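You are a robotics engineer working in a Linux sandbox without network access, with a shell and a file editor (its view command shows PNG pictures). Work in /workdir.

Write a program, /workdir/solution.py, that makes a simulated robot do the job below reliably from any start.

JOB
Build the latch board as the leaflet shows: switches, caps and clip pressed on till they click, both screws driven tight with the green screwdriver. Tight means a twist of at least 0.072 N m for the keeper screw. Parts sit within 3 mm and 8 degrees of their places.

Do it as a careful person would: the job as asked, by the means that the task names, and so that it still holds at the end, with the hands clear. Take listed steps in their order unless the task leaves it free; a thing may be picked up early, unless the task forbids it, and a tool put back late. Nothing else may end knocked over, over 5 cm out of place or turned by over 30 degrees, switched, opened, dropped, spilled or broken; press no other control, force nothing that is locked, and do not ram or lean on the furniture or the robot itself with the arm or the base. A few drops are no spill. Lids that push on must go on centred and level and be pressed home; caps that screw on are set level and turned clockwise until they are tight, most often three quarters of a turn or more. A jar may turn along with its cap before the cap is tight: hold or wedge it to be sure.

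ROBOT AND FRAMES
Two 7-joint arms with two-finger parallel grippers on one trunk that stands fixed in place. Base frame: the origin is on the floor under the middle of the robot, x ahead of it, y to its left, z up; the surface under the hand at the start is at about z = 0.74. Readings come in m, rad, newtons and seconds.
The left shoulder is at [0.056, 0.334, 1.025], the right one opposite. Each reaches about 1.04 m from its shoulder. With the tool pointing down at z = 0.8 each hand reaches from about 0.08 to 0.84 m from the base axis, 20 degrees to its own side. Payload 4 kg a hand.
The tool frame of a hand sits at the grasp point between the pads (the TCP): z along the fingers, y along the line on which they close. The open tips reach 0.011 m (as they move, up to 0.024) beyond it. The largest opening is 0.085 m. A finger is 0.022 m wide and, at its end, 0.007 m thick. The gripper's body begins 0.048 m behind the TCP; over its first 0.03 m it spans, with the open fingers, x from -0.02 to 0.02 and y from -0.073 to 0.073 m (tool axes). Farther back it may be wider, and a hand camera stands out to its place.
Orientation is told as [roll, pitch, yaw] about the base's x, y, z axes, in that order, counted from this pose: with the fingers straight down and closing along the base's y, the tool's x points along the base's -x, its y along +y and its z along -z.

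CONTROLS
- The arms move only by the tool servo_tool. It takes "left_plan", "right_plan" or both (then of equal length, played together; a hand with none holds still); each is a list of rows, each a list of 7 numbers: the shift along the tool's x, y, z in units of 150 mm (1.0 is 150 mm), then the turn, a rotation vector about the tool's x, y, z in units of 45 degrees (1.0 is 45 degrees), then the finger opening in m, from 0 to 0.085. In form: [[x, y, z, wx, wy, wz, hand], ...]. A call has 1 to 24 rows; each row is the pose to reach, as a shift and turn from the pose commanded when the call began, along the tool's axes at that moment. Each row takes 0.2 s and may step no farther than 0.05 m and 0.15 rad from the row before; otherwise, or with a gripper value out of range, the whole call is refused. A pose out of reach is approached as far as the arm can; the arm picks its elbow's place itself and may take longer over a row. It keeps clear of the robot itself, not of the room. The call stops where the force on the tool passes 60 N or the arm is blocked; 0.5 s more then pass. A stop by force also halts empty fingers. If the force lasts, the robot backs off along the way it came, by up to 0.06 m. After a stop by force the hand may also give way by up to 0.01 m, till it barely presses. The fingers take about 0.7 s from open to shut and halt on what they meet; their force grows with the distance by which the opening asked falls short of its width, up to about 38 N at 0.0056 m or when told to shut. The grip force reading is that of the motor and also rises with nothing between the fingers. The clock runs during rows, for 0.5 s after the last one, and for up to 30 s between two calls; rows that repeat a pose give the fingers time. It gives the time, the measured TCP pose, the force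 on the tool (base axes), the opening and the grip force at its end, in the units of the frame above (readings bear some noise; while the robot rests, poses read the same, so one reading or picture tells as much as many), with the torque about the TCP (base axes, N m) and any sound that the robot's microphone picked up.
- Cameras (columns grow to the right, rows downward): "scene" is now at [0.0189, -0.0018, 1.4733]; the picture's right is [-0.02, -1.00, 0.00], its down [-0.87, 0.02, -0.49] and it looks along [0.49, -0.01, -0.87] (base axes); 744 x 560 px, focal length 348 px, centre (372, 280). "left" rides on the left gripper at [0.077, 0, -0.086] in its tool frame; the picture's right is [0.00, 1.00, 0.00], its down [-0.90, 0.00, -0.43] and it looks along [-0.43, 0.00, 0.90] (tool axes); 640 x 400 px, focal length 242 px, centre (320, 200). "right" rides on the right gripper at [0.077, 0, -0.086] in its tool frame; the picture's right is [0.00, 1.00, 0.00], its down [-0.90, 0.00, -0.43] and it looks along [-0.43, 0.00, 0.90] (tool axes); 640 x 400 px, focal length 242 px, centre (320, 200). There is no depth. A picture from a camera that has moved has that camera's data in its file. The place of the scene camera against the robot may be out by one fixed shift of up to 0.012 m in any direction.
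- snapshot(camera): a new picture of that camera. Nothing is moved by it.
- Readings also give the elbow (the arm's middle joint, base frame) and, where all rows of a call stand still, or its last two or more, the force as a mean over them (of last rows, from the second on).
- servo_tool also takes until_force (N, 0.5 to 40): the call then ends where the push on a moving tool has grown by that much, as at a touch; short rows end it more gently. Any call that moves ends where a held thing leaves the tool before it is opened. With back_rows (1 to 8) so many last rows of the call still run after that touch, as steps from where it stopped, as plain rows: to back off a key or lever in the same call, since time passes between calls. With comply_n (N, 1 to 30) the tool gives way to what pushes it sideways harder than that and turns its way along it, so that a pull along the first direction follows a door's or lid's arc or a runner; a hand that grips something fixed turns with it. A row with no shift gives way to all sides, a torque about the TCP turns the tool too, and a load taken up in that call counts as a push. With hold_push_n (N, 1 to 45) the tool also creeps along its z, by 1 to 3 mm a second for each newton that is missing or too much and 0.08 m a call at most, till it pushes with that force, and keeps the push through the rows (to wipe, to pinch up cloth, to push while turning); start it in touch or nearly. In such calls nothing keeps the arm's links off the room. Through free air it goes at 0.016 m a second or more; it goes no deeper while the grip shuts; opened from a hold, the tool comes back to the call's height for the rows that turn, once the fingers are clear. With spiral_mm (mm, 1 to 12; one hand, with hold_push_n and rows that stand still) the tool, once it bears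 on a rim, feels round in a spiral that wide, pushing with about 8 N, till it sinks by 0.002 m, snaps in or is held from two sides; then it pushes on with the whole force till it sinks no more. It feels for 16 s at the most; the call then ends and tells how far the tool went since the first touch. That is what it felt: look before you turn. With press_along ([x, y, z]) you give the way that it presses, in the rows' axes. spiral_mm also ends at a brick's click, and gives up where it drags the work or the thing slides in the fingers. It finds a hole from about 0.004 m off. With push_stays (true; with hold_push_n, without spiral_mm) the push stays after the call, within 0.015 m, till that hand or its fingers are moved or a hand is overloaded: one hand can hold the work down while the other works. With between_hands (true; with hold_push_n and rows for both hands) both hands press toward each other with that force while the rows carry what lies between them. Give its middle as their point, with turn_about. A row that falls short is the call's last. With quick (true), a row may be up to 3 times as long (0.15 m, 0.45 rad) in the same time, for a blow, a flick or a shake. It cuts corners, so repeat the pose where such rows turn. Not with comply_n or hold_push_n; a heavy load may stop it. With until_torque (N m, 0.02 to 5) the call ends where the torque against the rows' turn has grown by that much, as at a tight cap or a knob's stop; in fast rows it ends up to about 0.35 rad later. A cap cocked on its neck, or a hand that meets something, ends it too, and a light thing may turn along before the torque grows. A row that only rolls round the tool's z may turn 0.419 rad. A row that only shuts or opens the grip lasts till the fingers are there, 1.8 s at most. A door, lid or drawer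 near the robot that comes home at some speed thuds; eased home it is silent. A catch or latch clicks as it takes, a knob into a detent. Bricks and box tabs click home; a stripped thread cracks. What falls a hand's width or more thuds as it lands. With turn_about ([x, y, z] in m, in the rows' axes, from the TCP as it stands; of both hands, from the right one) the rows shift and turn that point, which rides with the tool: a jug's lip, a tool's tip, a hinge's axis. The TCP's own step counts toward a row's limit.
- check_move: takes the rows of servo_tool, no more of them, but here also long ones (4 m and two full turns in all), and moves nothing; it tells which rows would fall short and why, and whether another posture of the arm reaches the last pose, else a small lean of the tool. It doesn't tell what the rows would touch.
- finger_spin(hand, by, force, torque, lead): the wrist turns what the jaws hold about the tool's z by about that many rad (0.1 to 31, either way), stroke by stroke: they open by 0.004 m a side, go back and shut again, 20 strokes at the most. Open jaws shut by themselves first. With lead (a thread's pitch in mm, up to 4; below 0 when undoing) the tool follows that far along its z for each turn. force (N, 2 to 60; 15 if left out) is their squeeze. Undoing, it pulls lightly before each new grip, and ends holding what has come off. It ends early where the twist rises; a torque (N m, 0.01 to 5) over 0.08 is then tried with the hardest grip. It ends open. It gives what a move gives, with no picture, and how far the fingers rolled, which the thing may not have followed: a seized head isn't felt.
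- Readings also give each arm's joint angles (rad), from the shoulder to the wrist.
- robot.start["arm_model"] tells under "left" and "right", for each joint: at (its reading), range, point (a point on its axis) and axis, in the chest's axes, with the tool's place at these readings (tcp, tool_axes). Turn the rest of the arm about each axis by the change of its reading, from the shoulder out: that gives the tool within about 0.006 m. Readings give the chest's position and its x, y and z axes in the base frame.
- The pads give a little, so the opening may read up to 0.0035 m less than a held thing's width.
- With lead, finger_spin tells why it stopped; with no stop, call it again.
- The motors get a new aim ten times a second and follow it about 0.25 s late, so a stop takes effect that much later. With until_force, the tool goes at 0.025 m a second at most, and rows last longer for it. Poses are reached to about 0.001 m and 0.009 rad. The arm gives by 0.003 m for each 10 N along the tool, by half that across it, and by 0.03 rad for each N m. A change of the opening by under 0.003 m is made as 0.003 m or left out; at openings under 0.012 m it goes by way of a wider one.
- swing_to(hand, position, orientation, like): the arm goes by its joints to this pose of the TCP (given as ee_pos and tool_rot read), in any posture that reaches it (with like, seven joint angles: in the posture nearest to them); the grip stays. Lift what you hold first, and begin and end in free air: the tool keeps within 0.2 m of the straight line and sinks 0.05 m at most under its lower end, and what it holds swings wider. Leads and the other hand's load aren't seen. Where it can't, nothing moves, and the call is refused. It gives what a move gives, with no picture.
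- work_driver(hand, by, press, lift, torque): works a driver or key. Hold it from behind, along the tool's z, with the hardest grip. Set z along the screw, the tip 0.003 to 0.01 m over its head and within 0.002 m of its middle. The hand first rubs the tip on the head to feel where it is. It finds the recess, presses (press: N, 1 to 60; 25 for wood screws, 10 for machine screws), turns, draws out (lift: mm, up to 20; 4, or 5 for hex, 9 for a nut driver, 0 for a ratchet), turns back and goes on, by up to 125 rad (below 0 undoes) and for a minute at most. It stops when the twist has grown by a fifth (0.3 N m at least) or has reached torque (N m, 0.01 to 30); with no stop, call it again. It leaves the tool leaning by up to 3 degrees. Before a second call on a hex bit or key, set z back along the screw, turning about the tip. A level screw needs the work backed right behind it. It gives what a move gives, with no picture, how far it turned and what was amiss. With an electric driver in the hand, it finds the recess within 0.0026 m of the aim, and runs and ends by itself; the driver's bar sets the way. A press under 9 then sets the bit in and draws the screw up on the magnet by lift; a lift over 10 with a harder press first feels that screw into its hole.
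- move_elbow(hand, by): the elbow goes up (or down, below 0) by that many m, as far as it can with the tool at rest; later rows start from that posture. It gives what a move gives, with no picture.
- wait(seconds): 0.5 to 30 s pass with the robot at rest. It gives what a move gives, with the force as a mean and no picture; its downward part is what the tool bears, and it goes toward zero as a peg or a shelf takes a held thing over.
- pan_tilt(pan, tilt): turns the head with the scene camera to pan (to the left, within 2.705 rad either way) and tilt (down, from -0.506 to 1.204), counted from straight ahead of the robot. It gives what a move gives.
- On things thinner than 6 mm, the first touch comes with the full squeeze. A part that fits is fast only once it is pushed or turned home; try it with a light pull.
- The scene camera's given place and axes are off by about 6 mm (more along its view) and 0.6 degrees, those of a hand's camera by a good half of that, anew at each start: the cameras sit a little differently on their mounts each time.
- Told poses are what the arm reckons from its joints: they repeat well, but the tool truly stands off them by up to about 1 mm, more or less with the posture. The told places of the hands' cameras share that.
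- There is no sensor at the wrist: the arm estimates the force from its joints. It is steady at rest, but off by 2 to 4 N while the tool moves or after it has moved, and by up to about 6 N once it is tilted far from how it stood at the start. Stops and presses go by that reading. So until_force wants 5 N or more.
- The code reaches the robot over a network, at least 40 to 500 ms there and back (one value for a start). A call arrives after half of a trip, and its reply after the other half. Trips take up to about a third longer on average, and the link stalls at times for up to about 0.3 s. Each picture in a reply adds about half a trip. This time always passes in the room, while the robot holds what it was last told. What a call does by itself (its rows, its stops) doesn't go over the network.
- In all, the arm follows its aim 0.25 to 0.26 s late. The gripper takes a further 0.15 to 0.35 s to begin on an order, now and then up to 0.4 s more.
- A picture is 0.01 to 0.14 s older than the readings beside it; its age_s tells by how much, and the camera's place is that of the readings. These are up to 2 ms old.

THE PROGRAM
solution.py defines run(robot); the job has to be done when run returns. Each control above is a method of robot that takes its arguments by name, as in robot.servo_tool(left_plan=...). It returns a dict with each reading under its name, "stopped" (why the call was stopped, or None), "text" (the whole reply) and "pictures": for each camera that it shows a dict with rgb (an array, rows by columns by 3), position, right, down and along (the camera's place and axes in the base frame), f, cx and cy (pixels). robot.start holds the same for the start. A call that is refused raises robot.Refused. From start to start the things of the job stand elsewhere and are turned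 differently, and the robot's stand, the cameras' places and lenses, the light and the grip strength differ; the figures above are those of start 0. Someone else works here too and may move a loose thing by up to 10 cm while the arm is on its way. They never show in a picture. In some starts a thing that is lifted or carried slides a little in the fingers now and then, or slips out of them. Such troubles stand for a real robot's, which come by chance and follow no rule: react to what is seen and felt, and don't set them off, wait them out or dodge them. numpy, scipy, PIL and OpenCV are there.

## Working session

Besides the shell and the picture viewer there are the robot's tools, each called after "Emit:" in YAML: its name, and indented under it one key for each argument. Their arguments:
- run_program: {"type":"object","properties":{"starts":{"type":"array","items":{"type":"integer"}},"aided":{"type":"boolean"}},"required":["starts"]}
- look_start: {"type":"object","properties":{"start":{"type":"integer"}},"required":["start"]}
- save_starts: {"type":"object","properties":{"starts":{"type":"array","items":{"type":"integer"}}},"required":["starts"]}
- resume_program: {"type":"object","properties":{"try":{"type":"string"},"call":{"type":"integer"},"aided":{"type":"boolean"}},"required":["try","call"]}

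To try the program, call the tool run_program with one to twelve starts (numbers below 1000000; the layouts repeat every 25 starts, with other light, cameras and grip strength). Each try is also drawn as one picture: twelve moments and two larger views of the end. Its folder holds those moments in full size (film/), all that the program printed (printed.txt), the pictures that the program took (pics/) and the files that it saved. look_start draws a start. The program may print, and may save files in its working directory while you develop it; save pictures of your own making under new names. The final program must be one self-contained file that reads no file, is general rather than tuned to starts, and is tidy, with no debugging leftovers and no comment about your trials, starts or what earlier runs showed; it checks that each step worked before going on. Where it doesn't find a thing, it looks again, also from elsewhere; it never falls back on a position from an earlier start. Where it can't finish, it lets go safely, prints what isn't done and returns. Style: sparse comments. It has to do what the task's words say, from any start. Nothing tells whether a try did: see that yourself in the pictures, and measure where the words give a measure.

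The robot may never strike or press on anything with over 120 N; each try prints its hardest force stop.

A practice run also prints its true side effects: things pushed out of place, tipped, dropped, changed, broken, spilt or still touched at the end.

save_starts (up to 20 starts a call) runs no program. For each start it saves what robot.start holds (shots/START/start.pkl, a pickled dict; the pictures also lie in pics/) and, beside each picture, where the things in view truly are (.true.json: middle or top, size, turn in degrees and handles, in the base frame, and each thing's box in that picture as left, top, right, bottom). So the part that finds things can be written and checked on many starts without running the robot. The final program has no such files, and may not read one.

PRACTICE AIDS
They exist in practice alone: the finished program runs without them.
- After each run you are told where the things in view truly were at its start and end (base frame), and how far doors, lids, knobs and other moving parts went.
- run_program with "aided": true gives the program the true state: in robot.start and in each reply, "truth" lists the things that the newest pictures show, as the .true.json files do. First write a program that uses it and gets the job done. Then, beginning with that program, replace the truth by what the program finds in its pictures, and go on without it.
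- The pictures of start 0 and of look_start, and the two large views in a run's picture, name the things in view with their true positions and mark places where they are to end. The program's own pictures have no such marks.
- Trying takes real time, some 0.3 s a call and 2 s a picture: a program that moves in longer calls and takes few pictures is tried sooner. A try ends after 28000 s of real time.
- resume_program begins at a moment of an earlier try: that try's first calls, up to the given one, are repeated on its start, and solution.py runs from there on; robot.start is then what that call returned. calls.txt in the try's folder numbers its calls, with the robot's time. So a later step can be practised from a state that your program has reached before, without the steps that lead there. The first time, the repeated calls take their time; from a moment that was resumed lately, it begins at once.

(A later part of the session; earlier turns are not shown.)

Emit:
run_program:
  starts: [0,3]
  aided: true

```text
start 0: the program ran to its end; ended at 379 s after 164 calls; force stops 0; side effects: none; picture: runs/019_start0/film.png
truly, at the start (base frame, m): cam lever middle [0.417, 0.224, 0.744], turned -12.0 degrees; cam lever middle [0.852, 0.365, 0.744], turned 9.0 degrees; latch slide middle [0.542, 0.4, 0.744], turned -166.0 degrees; return spring middle [0.716, -0.169, 0.745], turned 4.0 degrees; keeper bar middle [0.787, -0.095, 0.744], turned 89.0 degrees; black microswitch middle [0.759, 0.267, 0.745], turned -128.0 degrees; red microswitch middle [0.682, 0.264, 0.745], turned 154.0 degrees; grey microswitch middle [0.617, 0.299, 0.745], turned -178.0 degrees; push cap middle [0.745, -0.017, 0.745], turned 166.0 degrees; push cap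 middle [0.608, 0.245, 0.745], turned 118.0 degrees; push cap middle [0.541, 0.039, 0.745], turned 137.0 degrees; push cap middle [0.508, 0.3, 0.745], turned 147.0 degrees; wire clip middle [0.753, -0.236, 0.747], turned 153.0 degrees; keeper screw middle [0.472, 0.086, 0.743], turned 158.0 degrees; keeper screw middle [0.528, 0.093, 0.743], turned 16.0 degrees; screw rest middle [0.605, -0.145, 0.749], turned -90.0 degrees
truly, at the end (base frame, m): cam lever middle [0.53, 0.143, 0.744], turned 167.0 degrees; cam lever middle [0.852, 0.365, 0.744], turned 9.0 degrees; latch slide middle [0.542, 0.4, 0.744], turned -166.0 degrees; keeper bar middle [0.787, -0.095, 0.744], turned 89.0 degrees; black microswitch middle [0.671, 0.124, 0.755], turned -90.0 degrees; red microswitch middle [0.671, 0.066, 0.755], turned -90.0 degrees; grey microswitch middle [0.671, 0.008, 0.755], turned -91.0 degrees; push cap middle [0.608, 0.245, 0.745], turned 118.0 degrees; push cap middle [0.508, 0.3, 0.745], turned 147.0 degrees; wire clip middle [0.753, -0.236, 0.747], turned 153.0 degrees; two keycap middle [0.545, 0.484, 0.746], turned -87.0 degrees; zero keycap middle [0.603, 0.484, 0.746], turned -89.0 degrees; start keycap middle [0.545, 0.542, 0.746], turned -94.0 degrees; six keycap middle [0.661, 0.484, 0.746], turned -91.0 degrees; nine keycap middle [0.603, 0.542, 0.746], turned -96.0 degrees; latch board middle [0.644, 0.07, 0.756], turned -90.0 degrees
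the cam lever slipped out; trying again
the left hand did not arrive: out of reach; trying again
the left hand did not arrive: out of reach; trying again
the left hand did not arrive: out of reach; trying again
the left hand did not arrive: out of reach
line 1246, in approach
    self.travel(arm, min(poses, key=lambda p: p[0])[1], transfer.opening, within=0.015)
    ~~~~~~~~~~~^^^^^^^^^^^^^^^^^^^^^^^^^^^^^^^^^^^^^^^^^^^^^^^^^^^^^^^^^^^^^^^^^^^^^^^^
  File "solution.py", line 1161, in travel
    raise Trouble(f"the {arm.name} hand did not arrive: {reply['stopped'] or 'out of reach'}")
<run_path>.Trouble: the left hand did not arrive: out of reach

start 3: the program ran to its end; ended at 885 s after 506 calls; force stops 0; side effects: none; picture: runs/019_start3/film.png
truly, at the start (base frame, m): cam lever middle [0.624, 0.275, 0.744], turned 178.0 degrees; cam lever middle [0.726, 0.312, 0.744], turned 80.0 degrees; latch slide middle [0.499, 0.361, 0.744], turned 53.0 degrees; return spring middle [0.555, -0.061, 0.745], turned -20.0 degrees; keeper bar middle [0.667, -0.249, 0.744], turned -93.0 degrees; black microswitch middle [0.759, 0.222, 0.745], turned -101.0 degrees; red microswitch middle [0.518, 0.147, 0.745], turned -2.0 degrees; grey microswitch middle [0.756, 0.15, 0.745], turned -75.0 degrees; push cap middle [0.478, 0.197, 0.745], turned 97.0 degrees; push cap middle [0.543, 0.202, 0.745], turned 30.0 degrees; push cap middle [0.646, 0.232, 0.745], turned 143.0 degrees; push cap middle [0.717, 0.255, 0.745], turned 169.0 degrees; wire clip middle [0.72, -0.26, 0.747], turned -73.0 degrees; keeper screw middle [0.48, -0.024, 0.743], turned -150.0 degrees; green screwdriver middle [0.389, -0.006, 0.755], turned 102.0 degrees; screw rest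 middle [0.605, -0.145, 0.749], turned -90.0 degrees
truly, at the end (base frame, m): cam lever middle [0.648, 0.118, 0.754], turned -91.0 degrees; cam lever middle [0.648, 0.058, 0.754], turned -90.0 degrees; latch slide middle [0.605, 0.07, 0.754], turned -90.0 degrees; return spring middle [0.555, -0.061, 0.745], turned -20.0 degrees; keeper bar middle [0.667, -0.249, 0.744], turned -93.0 degrees; black microswitch middle [0.672, 0.124, 0.755], turned -90.0 degrees; red microswitch middle [0.672, 0.066, 0.755], turned -90.0 degrees; grey microswitch middle [0.672, 0.008, 0.755], turned -90.0 degrees; push cap middle [0.614, 0.115, 0.765], turned -123.0 degrees; push cap middle [0.644, 0.046, 0.765], turned -109.0 degrees; push cap middle [0.644, 0.106, 0.765], turned 128.0 degrees; push cap middle [0.614, 0.035, 0.765], turned 97.0 degrees; wire clip middle [0.72, -0.26, 0.747], turned -73.0 degrees; keeper screw middle [0.752, -0.004, 0.743], turned 3.0 degrees; keeper screw middle [0.48, -0.024, 0.743], turned -150.0 degrees; screw rest middle [0.605, -0.145, 0.749], turned -90.0 degrees
the clip could not be taken; trying again
the clip could not be taken; trying again
the clip could not be taken; trying again
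the clip could not be taken; trying again
the clip could not be taken
g
    try: r = f(*a, **k)
             ~^^^^^^^^^
  File "solution.py", line 1432, in install
    transfer = self.take(seat.kind, seat.places(self.bench.board, above))
  File "solution.py", line 1505, in g
    try: r = f(*a, **k)
             ~^^^^^^^^^
  File "solution.py", line 1333, in take
    raise Trouble(f"the {kind.name} could not be taken")
<run_path>.Trouble: the clip could not be taken
```

```bash
cd /workdir; wc -l src/* | tail -12; cut -c1-230 runs/019_start0/log.txt | head -120
```

```text
   60 src/00_head.py
  144 src/10_shapes.py
  113 src/20_fit.py
  115 src/30_models.py
  161 src/40_arm.py
   60 src/50_kinds.py
  149 src/55_seeing.py
  146 src/60_bench.py
  160 src/65_plan.py
  240 src/70_hands.py
  113 src/80_job.py
 1461 total
   0      0  survey 
  42     66  install  <black switch -58,30>
  42     66   take  black switch ..
  42     66    = find <black switch r0 [759.8 266.1] yaw-128 s0.91>
  42     66    = plan <T L w17/29 lean10 roll0 st0.0 ->-1 g[ 0.   0.  22.1]>
  46     84    = approach <black switch r0 [758.8 265.7] yaw-127 s0.87>
  46     84    pick  <black switch r0 [758.8 265.7] yaw-127 s0.87> <T L w17/29 lean10 roll0 st0.0 ->-1 g[ 0.   0.  22.1]>
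  48     88     . l 5 {'until_force': 6} [755.  260.2 764.9] F [2.1 1.7 2.2] Mz0.03 w28.8 
  51     92    = measure_hold pic51 found 0.488 d[0.3 0.  0.4] r[ 0.   0.2 -1. ]
  51     92   = take <T L w17/29 lean10 roll0 st0.0 ->-1 g[ 0.   0.  22.1]>
  51     92   insert  L <black switch -58,30> [673.6 127.4 750.4][  0.   0. -90.]
  53     94    = measure_hold pic53 found 0.523 d[-0.1  0.2  0.3] r[0.  0.7 0.9]
  53     94    = measure_board (pic53) found 0.767 d[-0.7 -0.4 -0.5] r[-0.  -0.  -0.2]
  55     98    . l 6 {'until_force': 6} [672.7 116.5 777.4] F [0.7 2.  2. ] Mz0.05 w16.8 stopped in row 6 (left hand): FORCE
  55     98   = insert False
  58    101    = measure_board (pic58) found 0.756 d[ 0.  -0.2 -0.1] r[-0.  -0.   0.1]
  58    101   = verify ([ 0.8  0.1 -0.5][-0.2 -0.2 -1. ] 0.555)
  58    101   press  L <black switch -58,30> ..
  61    107    . l 5 {'until_force': 6} [674.  133.5 786.8] F [1.5 0.9 1.4] Mz-0.01 w0.0 stopped in row 5 (left hand): FORCE
  62    109    . l 8 {'hold_push_n': 30} [675.  133.2 785.8] F [-10.1   5.5  30.1] Mz-0.05 w0.0 
  63    112    . l 8 {'hold_push_n': 38} [675.  133.6 785.2] F [-13.9   6.4  37.5] Mz-0.09 w0.0 heard: snap
  64    113   = press True
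  65    113    = measure_board (pic65) found 0.754 d[-0.4 -0.2 -0.1] r[-0. -0.  0.]
  65    113   = verify ([ 0.9 -0.  -1.6][-0.2  0.1 -0.1] 0.593)
  65    113  install  <red switch 0,30>
  65    113   take  red switch ..
  65    113    = find <red switch r0 [684.3 265.8] yaw154 s0.96>
  65    113    = plan <T L w17/29 lean0 roll0 st0.0 ->-1 g[-0.5  0.  20.2]>
  67    119    = approach <red switch r0 [681.8 263. ] yaw155 s0.90>
  67    119    pick  <red switch r0 [681.8 263. ] yaw155 s0.90> <T L w17/29 lean0 roll0 st0.0 ->-1 g[-0.5  0.  20.2]>
  69    123     . l 5 {'until_force': 6} [678.6 262.6 763.3] F [1.  0.5 2.6] Mz0.03 w30.0 
  72    126    = measure_hold pic72 found 0.549 d[ 0.3 -0.2  0.2] r[0.1 0.1 0.1]
  72    126   = take <T L w17/29 lean0 roll0 st0.0 ->-1 g[-0.5  0.  20.2]>
  72    126   insert  L <red switch 0,30> [672.5  68.6 749.6][  0.   -0.  -90.1]
  74    131    = measure_hold pic74 found 0.554 d[0.  0.4 0. ] r[-0.   0.2 -0.1]
  74    131    = measure_board (pic74) found 0.706 d[-0.3  0.   0. ] r[-0. -0. -0.]
  76    135    . l 6 {'until_force': 6} [672.9  61.9 775.5] F [ 0.8 -0.3  5.3] Mz0.04 w16.8 
  76    135   = insert False
  79    138    = measure_board (pic79) found 0.722 d[0.2 0.1 0.1] r[-0.  -0.   0.1]
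  79    138   = verify ([0.7 0.5 0. ][ 0.2 -0.5  0.2] 0.571)
  79    138   press  L <red switch 0,30> ..
  82    144    . l 5 {'until_force': 6} [672.7  68.2 785.4] F [ 1.8 -0.8  2.1] Mz-0.02 w0.0 stopped in row 5 (left hand): FORCE
  83    146    . l 8 {'hold_push_n': 30} [673.2  67.6 784.9] F [-11.1   5.   30.6] Mz-0.03 w0.0 
  84    148    . l 8 {'hold_push_n': 38} [673.   68.  783.9] F [-14.3   6.1  37.5] Mz-0.01 w0.0 heard: snap
  85    150   = press True
  86    150    = measure_board (pic86) found 0.72 d[ 0.  -0.2  0. ] r[-0.  -0.  -0.1]
  86    150   = verify ([ 0.8  0.  -0.8][-0.2 -0.6 -0.5] 0.543)
  86    150  install  <grey switch 58,30>
  86    150   take  grey switch ..
  86    150    = find <grey switch r0 [618.2 298.2] yaw-177 s0.94>
  86    150    = plan <T L w17/29 lean5 roll0 st0.0 ->-1 g[-0.   0.  21.2]>
  88    154    = approach <grey switch r0 [617.1 298.1] yaw-178 s0.86>
  88    154    pick  <grey switch r0 [617.1 298.1] yaw-178 s0.86> <T L w17/29 lean5 roll0 st0.0 ->-1 g[-0.   0.  21.2]>
  90    159     . l 5 {'until_force': 6} [617.3 296.5 764.1] F [1.8 2.8 4. ] Mz0.06 w30.0 
  93    162    = measure_hold pic93 found 0.536 d[-0.  -0.2  0.1] r[0.  0.2 0.1]
  93    162   = take <T L w17/29 lean5 roll0 st0.0 ->-1 g[-0.   0.  21.2]>
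  93    162   insert  L <grey switch 58,30> [672.4  10.5 749.8][  0.   -0.1 -90.1]
  95    166    = measure_hold pic95 found 0.457 d[-0.2  0.1 -0.1] r[0.  0.2 0.2]
  95    166    = measure_board (pic95) found 0.719 d[-0.2 -0.1 -0.2] r[-0. -0. -0.]
  97    170    . l 6 {'until_force': 6} [672.    7.1 776.2] F [1.7 0.5 1.1] Mz0.04 w16.8 stopped in row 6 (left hand): FORCE
  97    170   = insert False
 100    173    = measure_board (pic100) found 0.737 d[-0.   0.3  0.2] r[-0. -0.  0.]
 100    173   = verify ([0.6 0.4 0.5][ 0.  -0.2  0.2] 0.471)
 100    173   press  L <grey switch 58,30> ..
 103    178    . l 5 {'until_force': 6} [672.7   1.6 785.9] F [-0.3  0.6  4.2] Mz-0.10 w0.0 
 104    181    . l 8 {'hold_push_n': 30} [675.1   0.8 784.8] F [-9.3  5.8 31. ] Mz0.02 w0.0 heard: snap
 105    182   = press True
 106    182    = measure_board (pic106) found 0.743 d[-0.1 -0.  -0.4] r[-0. -0. -0.]
 106    182   = verify ([ 0.5  0.2 -0.4][ 0.1 -0.7 -0.8] 0.456)
 106    182  install  <cam lever -36,0>
 106    182   take  cam lever ..
 106    182    = find <cam lever r0 [418.4 222.6] yaw-12 s1.02>
 106    182    = plan <T L w41/53 lean0 roll0 st0.0 ->-1 g[ 0.  0. 19.]>
 108    186    = approach <cam lever r0 [416.1 222.6] yaw-12 s1.02>
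 108    186    pick  <cam lever r0 [416.1 222.6] yaw-12 s1.02> <T L w41/53 lean0 roll0 st0.1 ->-1 g[ 0.  0. 19.]>
 110    190     . l 4 {'until_force': 6} [416.2 220.4 760.8] F [0.2 1.3 1. ] Mz0.03 w52.8 
 113    194    = measure_hold pic113 found 0.549 d[ 0.5 -0.1  0.1] r[-0.  -0.5 -0.2]
 113    194   = take <T L w41/53 lean0 roll0 st0.1 ->-1 g[ 0.  0. 19.]>
 113    194   insert  L <cam lever -36,0> [642.2 104.7 749.3][  0.   -0.1 -90.1]
 114    197    . l 14  [615.9 129.5 812.4] F [ 0.5 -0.6  0.5] Mz0.00 w17.2 stopped in row 10 (left hand): the held thing left the tool
 114    197    regroup  L
 115    198    !! regroup Dropped the cam lever slipped out
 115    198   !! insert Dropped the cam lever slipped out
 115    198  !! install Dropped the cam lever slipped out
 115    198  recover 
 115    198  install  <cam lever -36,0>
 115    198   take  cam lever ..
 115    198    = find <cam lever r0 [853.6 364.8] yaw10 s0.97>
 115    198    = plan <T L w16/24 lean35 roll0 st0.4 ->0 g[-8.   0.  22.2]>
 117    202     lose  <cam lever r0 [853.6 364.8] yaw10 s0.97>
 117    202    = approach None
 117    202     inspect  [853.6 364.8 744.4] 0.26 ()
 120    206     = inspect pic120
 120    206    = find <cam lever r0 [852.  363.5] yaw9 s1.00>
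 120    206    = plan <T L w16/24 lean35 roll0 st0.4 ->0 g[-8.   0.  22.2]>
 122    210     lose  <cam lever r0 [852.  363.5] yaw9 s1.00>
 122    210    = approach None
 122    210     inspect  [852.  363.5 744.4] 0.26 ()
 125    214     = inspect pic125
 125    214    = find <cam lever r0 [852.3 363.8] yaw9 s1.01>
 125    214    = plan <T L w16/28 lean40 roll0 st0.8 ->0 g[-8.   0.  22.3]>
 126    219     regroup  L
 129    232      . l 0 {'hand': 'left', 'position': [0.48, 0.3, 1.02], 'orientation': [0, 0, 0], 'like': [-0.761, 0.611, -1.354, 1.445, 0.593, 1.55, 2.58]} [ 480.   299.5 1019.9] F [-0.9  1.5 -0.3] Mz-0.04 w28.4 
 131    240     regroup  L
 134    253      . l 0 {'hand': 'left', 'position': [0.48, 0.3, 1.02], 'orientation': [0, 0, 0], 'like': [-0.761, 0.611, -1.354, 1.445, 0.593, 1.55, 2.58]} [ 479.9  299.6 1019.4] F [-0.2 -0.1 -2.8] Mz-0.01 w28.4 
 134    253    !! approach Trouble the left hand did not arrive: out of reach
 134    253   !! take Trouble the left hand did not arrive: out of reach
 134    253  !! install Trouble the left hand did not arrive: out of reach
 134    253  recover 
 134    253  install  <cam lever -36,0>
 134    253   take  cam lever ..
 134    253    = find <cam lever r0 [852.3 363.8] yaw9 s1.01>
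 134    253    = plan <T L w16/28 lean40 roll0 st0.8 ->0 g[-8.   0.  22.3]>
 136    261     regroup  L
 139    274      . l 0 {'hand': 'left', 'position': [0.48, 0.3, 1.02], 'orientation': [0, 0, 0], 'like': [-0.761, 0.611, -1.354, 1.445, 0.593, 1.55, 2.58]} [ 479.9  299.5 1019.4] F [0.9 1.6 0.4] Mz0.05 w28.4 
 141    282     regroup  L
 144    295      . l 0 {'hand': 'left', 'position': [0.48, 0.3, 1.02], 'orientation': [0, 0, 0], 'like': [-0.761, 0.611, -1.354, 1.445, 0.593, 1.55, 2.58]} [ 480.2  299.8 1020. ] F [-0.8  0.1 -2.3] Mz-0.18 w28.4 
 144    295    !! approach Trouble the left hand did not arrive: out of reach
 144    295   !! take Trouble the left hand did not arrive: out of reach
 144    295  !! install Trouble the left hand did not arrive: out of reach
```

```bash
cd /workdir; awk '$1>=100' runs/019_start3/log.txt | grep -vE "= find|= take| take |= insert|pick " | cut -c1-200 | sed -n 1,105p
```

```text
 102    164    = measure_board (pic102) found 0.712 d[-0.1 -0.3  0. ] r[-0.  -0.  -0.1]
 102    164   = verify ([0.7 0.  1.1][-0.3 -0.2 -0.7] 0.491)
 102    164   press  L <grey switch 58,30> ..
 105    169    . l 5 {'until_force': 6} [672.8   6.6 787.5] F [1.3 0.9 2.4] Mz-0.08 w0.0 stopped in row 4 (left hand): FORCE
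 106    171    . l 8 {'hold_push_n': 30} [672.9   6.7 786.1] F [-11.1   6.9  30. ] Mz-0.03 w0.0 heard: snap
 107    172   = press True
 108    172    = measure_board (pic108) found 0.712 d[-0.1  0.2 -0.3] r[-0. -0.  0.]
 108    172   = verify ([ 0.5  0.1 -0.2][-0.2 -0.4 -0. ] 0.505)
 108    172  install  <cam lever -36,0>
 108    172    = plan <T L w41/53 lean0 roll0 st0.0 ->-1 g[ 0.  0. 19.]>
 111    180    = approach <cam lever r0 [623.9 275.6] yaw178 s0.99>
 113    183     . l 5 {'until_force': 6} [624.  277.3 760.5] F [-0.4 -0.7  1.2] Mz0.09 w52.8 
 116    186    = measure_hold pic116 found 0.678 d[-0.2  0.1  0.1] r[ 0.  -0.1  0.3]
 116    186   insert  L <cam lever -36,0> [643.2 105.1 749.2][  0.   -0.1 -90. ]
 118    191    = measure_hold pic118 found 0.556 d[-0.  -0.2  0.1] r[ 0.1 -0.  -0.5]
 118    191    = measure_board (pic118) found 0.706 d[0.2 0.1 0.7] r[-0. -0. -0.]
 120    193    . l 9 {'until_force': 6} [646. 118. 788.] F [ 0.4 -0.7  2.1] Mz0.03 w40.8 stopped in row 4 (left hand): FORCE
 121    197    . l 3 {'hold_push_n': 10, 'spiral_mm': 3} [644.7 117.6 773.1] F [ 1.5 -0.6  1.9] Mz-0.05 w40.8 the left tool went since the first touch: [-0.0016, -0.0001, -0.0151] | stopped in row 3 (
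 124    199    = measure_board (pic124) found 0.686 d[-1.2  0.3 -0.2] r[ 0. -0.  0.]
 124    199   = verify ([ 0.4 -0.4 -1.1][ 0.1 -0.1 -0.7] 0.6)
 124    199  install  <cam lever 24,0>
 124    199    = plan <T L w41/53 lean0 roll0 st0.0 ->-1 g[ 0.  0. 19.]>
 126    202    = approach <cam lever r0 [725.1 312.7] yaw80 s0.97>
 128    206     . l 5 {'until_force': 6} [726.6 312.8 760.2] F [ 0.2 -0.6  3.8] Mz-0.12 w52.8 
 131    209    = measure_hold pic131 found 0.569 d[0.4 0.1 0.1] r[-0.1  0.5 -0.1]
 131    209   insert  L <cam lever 24,0> [642.3  45.5 749.8][  0.   -0.1 -90. ]
 134    216    = measure_hold pic134 found 0.544 d[0.1 0.1 0.2] r[-0.   0.3  0.6]
 134    216    = measure_board (pic134) found 0.668 d[0.2 0.2 0.1] r[ 0. -0.  0.]
 136    220    . l 9 {'until_force': 6} [645.3  58.  773.7] F [ 0.3 -0.7  2.6] Mz-0.12 w40.8 stopped in row 9 (left hand): FORCE
 139    223    = measure_board (pic139) found 0.673 d[ 0.1  0.  -0.1] r[ 0. -0.  0.]
 139    223   = verify ([ 0.2  0.7 -1.1][0.9 0.1 0.1] 0.635)
 139    223  install  <latch slide 0,-30>
 139    223    = plan <T L w16/28 lean0 roll0 st0.0 ->-1 g[ 0.   0.  20.8]>
 141    228    = approach <latch slide r0 [499.2 360.9] yaw53 s0.86>
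 143    232     . l 5 {'until_force': 6} [492.3 365.6 763.8] F [ 1.8 -1.4  3.8] Mz-0.09 w28.1 
 146    235    = measure_hold pic146 found 0.656 d[-0.1  0.   0.4] r[-0.  -0.2  0. ]
 146    235   insert  L <latch slide 0,-30> [612.6  69.7 749.6][  0.   -0.1 -89.9]
 149    243    = measure_hold pic149 found 0.631 d[-0.  -0.   0.2] r[ 0.  -0.1  0. ]
 149    243    = measure_board (pic149) found 0.695 d[ 0.1 -0.5  0.4] r[ 0. -0.  0.]
 151    247    . l 9 {'until_force': 6} [612.5  69.9 774.1] F [ 1.3 -1.3  3.2] Mz-0.13 w16.1 
 154    250    = measure_board (pic154) found 0.66 d[0.7 0.6 0.1] r[ 0.  -0.  -0.1]
 154    250   = verify ([ 0.4  0.2 -0.9][-0.2 -0.4 -0.1] 0.65)
 154    250  install  <cap -36,0>
 154    250    = plan <T L w14/26 lean0 roll0 st0.0 ->-1 g[ 0.   0.  20.3]>
 156    253    = approach <cap r0 [646.3 232.1] yaw-72 s0.89>
 158    257     . l 5 {'until_force': 6} [647.  231.5 763.9] F [-0.4 -0.5  5.1] Mz0.01 w26.0 
 161    259    = measure_hold pic161 found 0.6 d[-0.5  0.1  0.1] r[0.  0.2 0. ]
 161    259   insert  L <cap -36,0> [643.4 105.7 759.2][  0.1  -0.1 -90. ]
 163    262    = measure_hold pic163 found 0.438 d[ 0.1 -0.1 -0. ] r[-0.   0.2  0. ]
 163    262    = measure_board (pic163) found 0.654 d[-0.1  0.2 -0.4] r[-0.  -0.   0.1]
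 165    265    . l 6 {'until_force': 6} [642.9 106.  784.8] F [ 1.5 -1.1  2.3] Mz-0.07 w14.0 stopped in row 5 (left hand): FORCE
 166    267    . l 8 {'hold_push_n': 28} [643.6 105.6 783.4] F [-9.2  1.8 28.2] Mz-0.07 w14.0 heard: snap
 170    271    = measure_board (pic170) found 0.681 d[ 0.5 -0.2  0.2] r[-0. -0. -0.]
 170    271   = verify ([ 0.6 -0.  -0.1][-0.1  0.1 -0.1] 0.583)
 170    271  install  <cap 24,0>
 170    271    = plan <T L w14/26 lean0 roll0 st0.0 ->-1 g[ 0.   0.  20.3]>
 173    279    = approach <cap r0 [543.3 202. ] yaw49 s0.84>
 175    283     . l 5 {'until_force': 6} [543.  201.7 763.9] F [ 0.  -1.6  5.8] Mz-0.13 w26.0 
 178    286    = measure_hold pic178 found 0.534 d[-0.2 -0.   0.1] r[-0.  -0.1  0. ]
 178    286   insert  L <cap 24,0> [643.9  45.8 759.1][  0.1  -0.1 -90. ]
 181    294    = measure_hold pic181 found 0.516 d[-0. -0. -0.] r[-0.   0.5 -0. ]
 181    294    = measure_board (pic181) found 0.671 d[-0.3  0.1 -0.2] r[ 0.  -0.  -0.1]
 183    297    . l 5 {'until_force': 6} [643.4  46.  784.9] F [1.6 0.  3.2] Mz-0.14 w13.5 stopped in row 5 (left hand): FORCE
 184    299    . l 8 {'hold_push_n': 28} [643.8  45.7 784.4] F [-8.3  5.  27.6] Mz-0.17 w13.5 
 188    304    = measure_board (pic188) found 0.676 d[ 0.  -0.4 -0.1] r[0. 0. 0.]
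 188    304   = verify ([1.  0.2 0.5][ 0.   0.3 -0.1] 0.584)
 188    304   press  L <cap 24,0> ..
 191    308    . l 5 {'until_force': 6} [643.4  45.7 795. ] F [1.1 0.3 3.2] Mz-0.04 w0.0 stopped in row 5 (left hand): FORCE
 192    310    . l 8 {'hold_push_n': 30} [643.9  45.7 793.2] F [-10.2   5.6  30.5] Mz-0.06 w0.0 heard: snap
 193    312   = press True
 194    312    = measure_board (pic194) found 0.665 d[-0.2 -0.2 -0.1] r[ 0.   0.  -0.1]
 194    312   = verify ([0.4 0.  0.1][-0.1 -0.1 -0. ] 0.561)
 194    312  install  <cap -45,-30>
 194    312    = plan <T L w14/26 lean0 roll0 st0.0 ->-1 g[ 0.   0.  20.3]>
 196    318    = approach <cap r0 [477.5 196.7] yaw134 s0.84>
 198    321     . l 5 {'until_force': 6} [477.8 196.4 763.8] F [ 0.6 -1.   2.3] Mz-0.17 w26.0 stopped in row 5 (left hand): FORCE
 201    324    = measure_hold pic201 found 0.582 d[-0.3  0.1  0. ] r[ 0.  -0.3  0. ]
 201    324   insert  L <cap -45,-30> [613.5 114.4 758.7][  0.1  -0.1 -90.1]
 203    329    = measure_hold pic203 found 0.375 d[ 0.1 -0.2 -0. ] r[-0.   0.4 -0. ]
 203    329    = measure_board (pic203) found 0.695 d[-0.2  0.2  0.4] r[ 0.  -0.   0.1]
 205    332    . l 5 {'until_force': 6} [613.1 115.3 785.6] F [1.  0.3 3. ] Mz-0.12 w13.5 stopped in row 5 (left hand): FORCE
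 206    334    . l 8 {'hold_push_n': 28} [613.5 115.  783.8] F [-7.9  3.7 27.9] Mz-0.06 w13.5 heard: snap
 210    339    = measure_board (pic210) found 0.671 d[0.4 0.1 0.3] r[-0. -0.  0.]
 210    339   = verify ([-0.1  0.1  1. ][0.1 0.2 0. ] 0.544)
 210    339  install  <cap 35,-30>
 210    339    = plan <T L w14/26 lean0 roll0 st0.0 ->-1 g[ 0.   0.  20.3]>
 212    344    = approach <cap r0 [717.2 254.8] yaw165 s0.79>
 214    347     . l 5 {'until_force': 6} [717.3 254.8 763.9] F [ 1.3 -0.7  4.1] Mz-0.06 w25.5 
 217    350    = measure_hold pic217 found 0.534 d[-0.4  0.2  0.1] r[-0.   0.1  0. ]
 217    350   insert  L <cap 35,-30> [613.6  34.6 759.4][  0.1  -0.1 -90. ]
 219    353    = measure_hold pic219 found 0.336 d[ 0.1 -0.1  0. ] r[-0.  -0.1 -0. ]
 219    353    = measure_board (pic219) found 0.573 d[-0.  -0.1 -0.2] r[0.  0.  0.1]
 221    356    . l 5 {'until_force': 6} [614.   34.7 784.7] F [-0.8  0.2  6.6] Mz-0.11 w14.0 
 222    359    . l 8 {'hold_push_n': 28} [613.6  34.7 783.4] F [-10.5   4.9  28.4] Mz-0.08 w14.0 heard: snap
 226    363    = measure_board (pic226) found 0.606 d[-0.1  0.7 -0.3] r[ 0.   0.  -0.1]
 226    363   = verify ([0.  0.  0.9][0.  0.3 0.1] 0.429)
 226    363  install  <clip 72,0>
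 226    363    = plan <T R w14/26 lean30 roll0 st0.9 ->0 g[-1.5  0.  24.5]>
 230    376     lose  <clip r1 [ 719.9 -259.1] yaw-72 s0.93>
 230    376    = approach None
 230    376     inspect  [ 719.9 -259.1  747. ] 0.26 ()
 232    379     = inspect pic232
 232    379    = plan <T R w14/26 lean30 roll0 st0.6 ->0 g[-1.5  0.  24.5]>
 234    383     lose  <clip r1 [ 719.7 -258.9] yaw-76 s0.77>
 234    383    = approach None
```

```bash
cd /workdir; ls; ls src dev runs; wc -l src/*.py
```

```text
dev
pics
runs
shots
solution.py
src
start0
dev:
base0.py
build.py
dimfit.py
e1.py
e2.py
e3.py
fake.py
fit_all.py
fit_board.py
fit_driver.py
fit_fing.py
fit_parts.py
he.py
lib.py
mont.py
rectparts.py
s1.py
showlog.py
sv.py
t_see.py
top.py
trace.py
x0.py
x1.py
x10.py
x2.py
x3.py
x4.py
x5.py
x6.py
x7.py
x8.py
x9.py

runs:
002_start0
003_start0
004_start0
005_start0
006_start0
007_start0
008_start0
009_start0
010_start0
011_start0
012_start0
013_start0
014_start0
015_start0
016_start0
017_start0
018_start25
018_start26
018_start27
018_start28
018_start29
018_start30
018_start31
018_start32
018_start33
018_start34
018_start35
018_start36
019_start0
019_start3

src:
00_head.py
10_shapes.py
20_fit.py
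30_models.py
40_arm.py
50_kinds.py
55_seeing.py
60_bench.py
65_plan.py
70_hands.py
80_job.py
   60 src/00_head.py
  144 src/10_shapes.py
  113 src/20_fit.py
  115 src/30_models.py
  161 src/40_arm.py
   60 src/50_kinds.py
  149 src/55_seeing.py
  146 src/60_bench.py
  160 src/65_plan.py
  240 src/70_hands.py
  113 src/80_job.py
 1461 total
```

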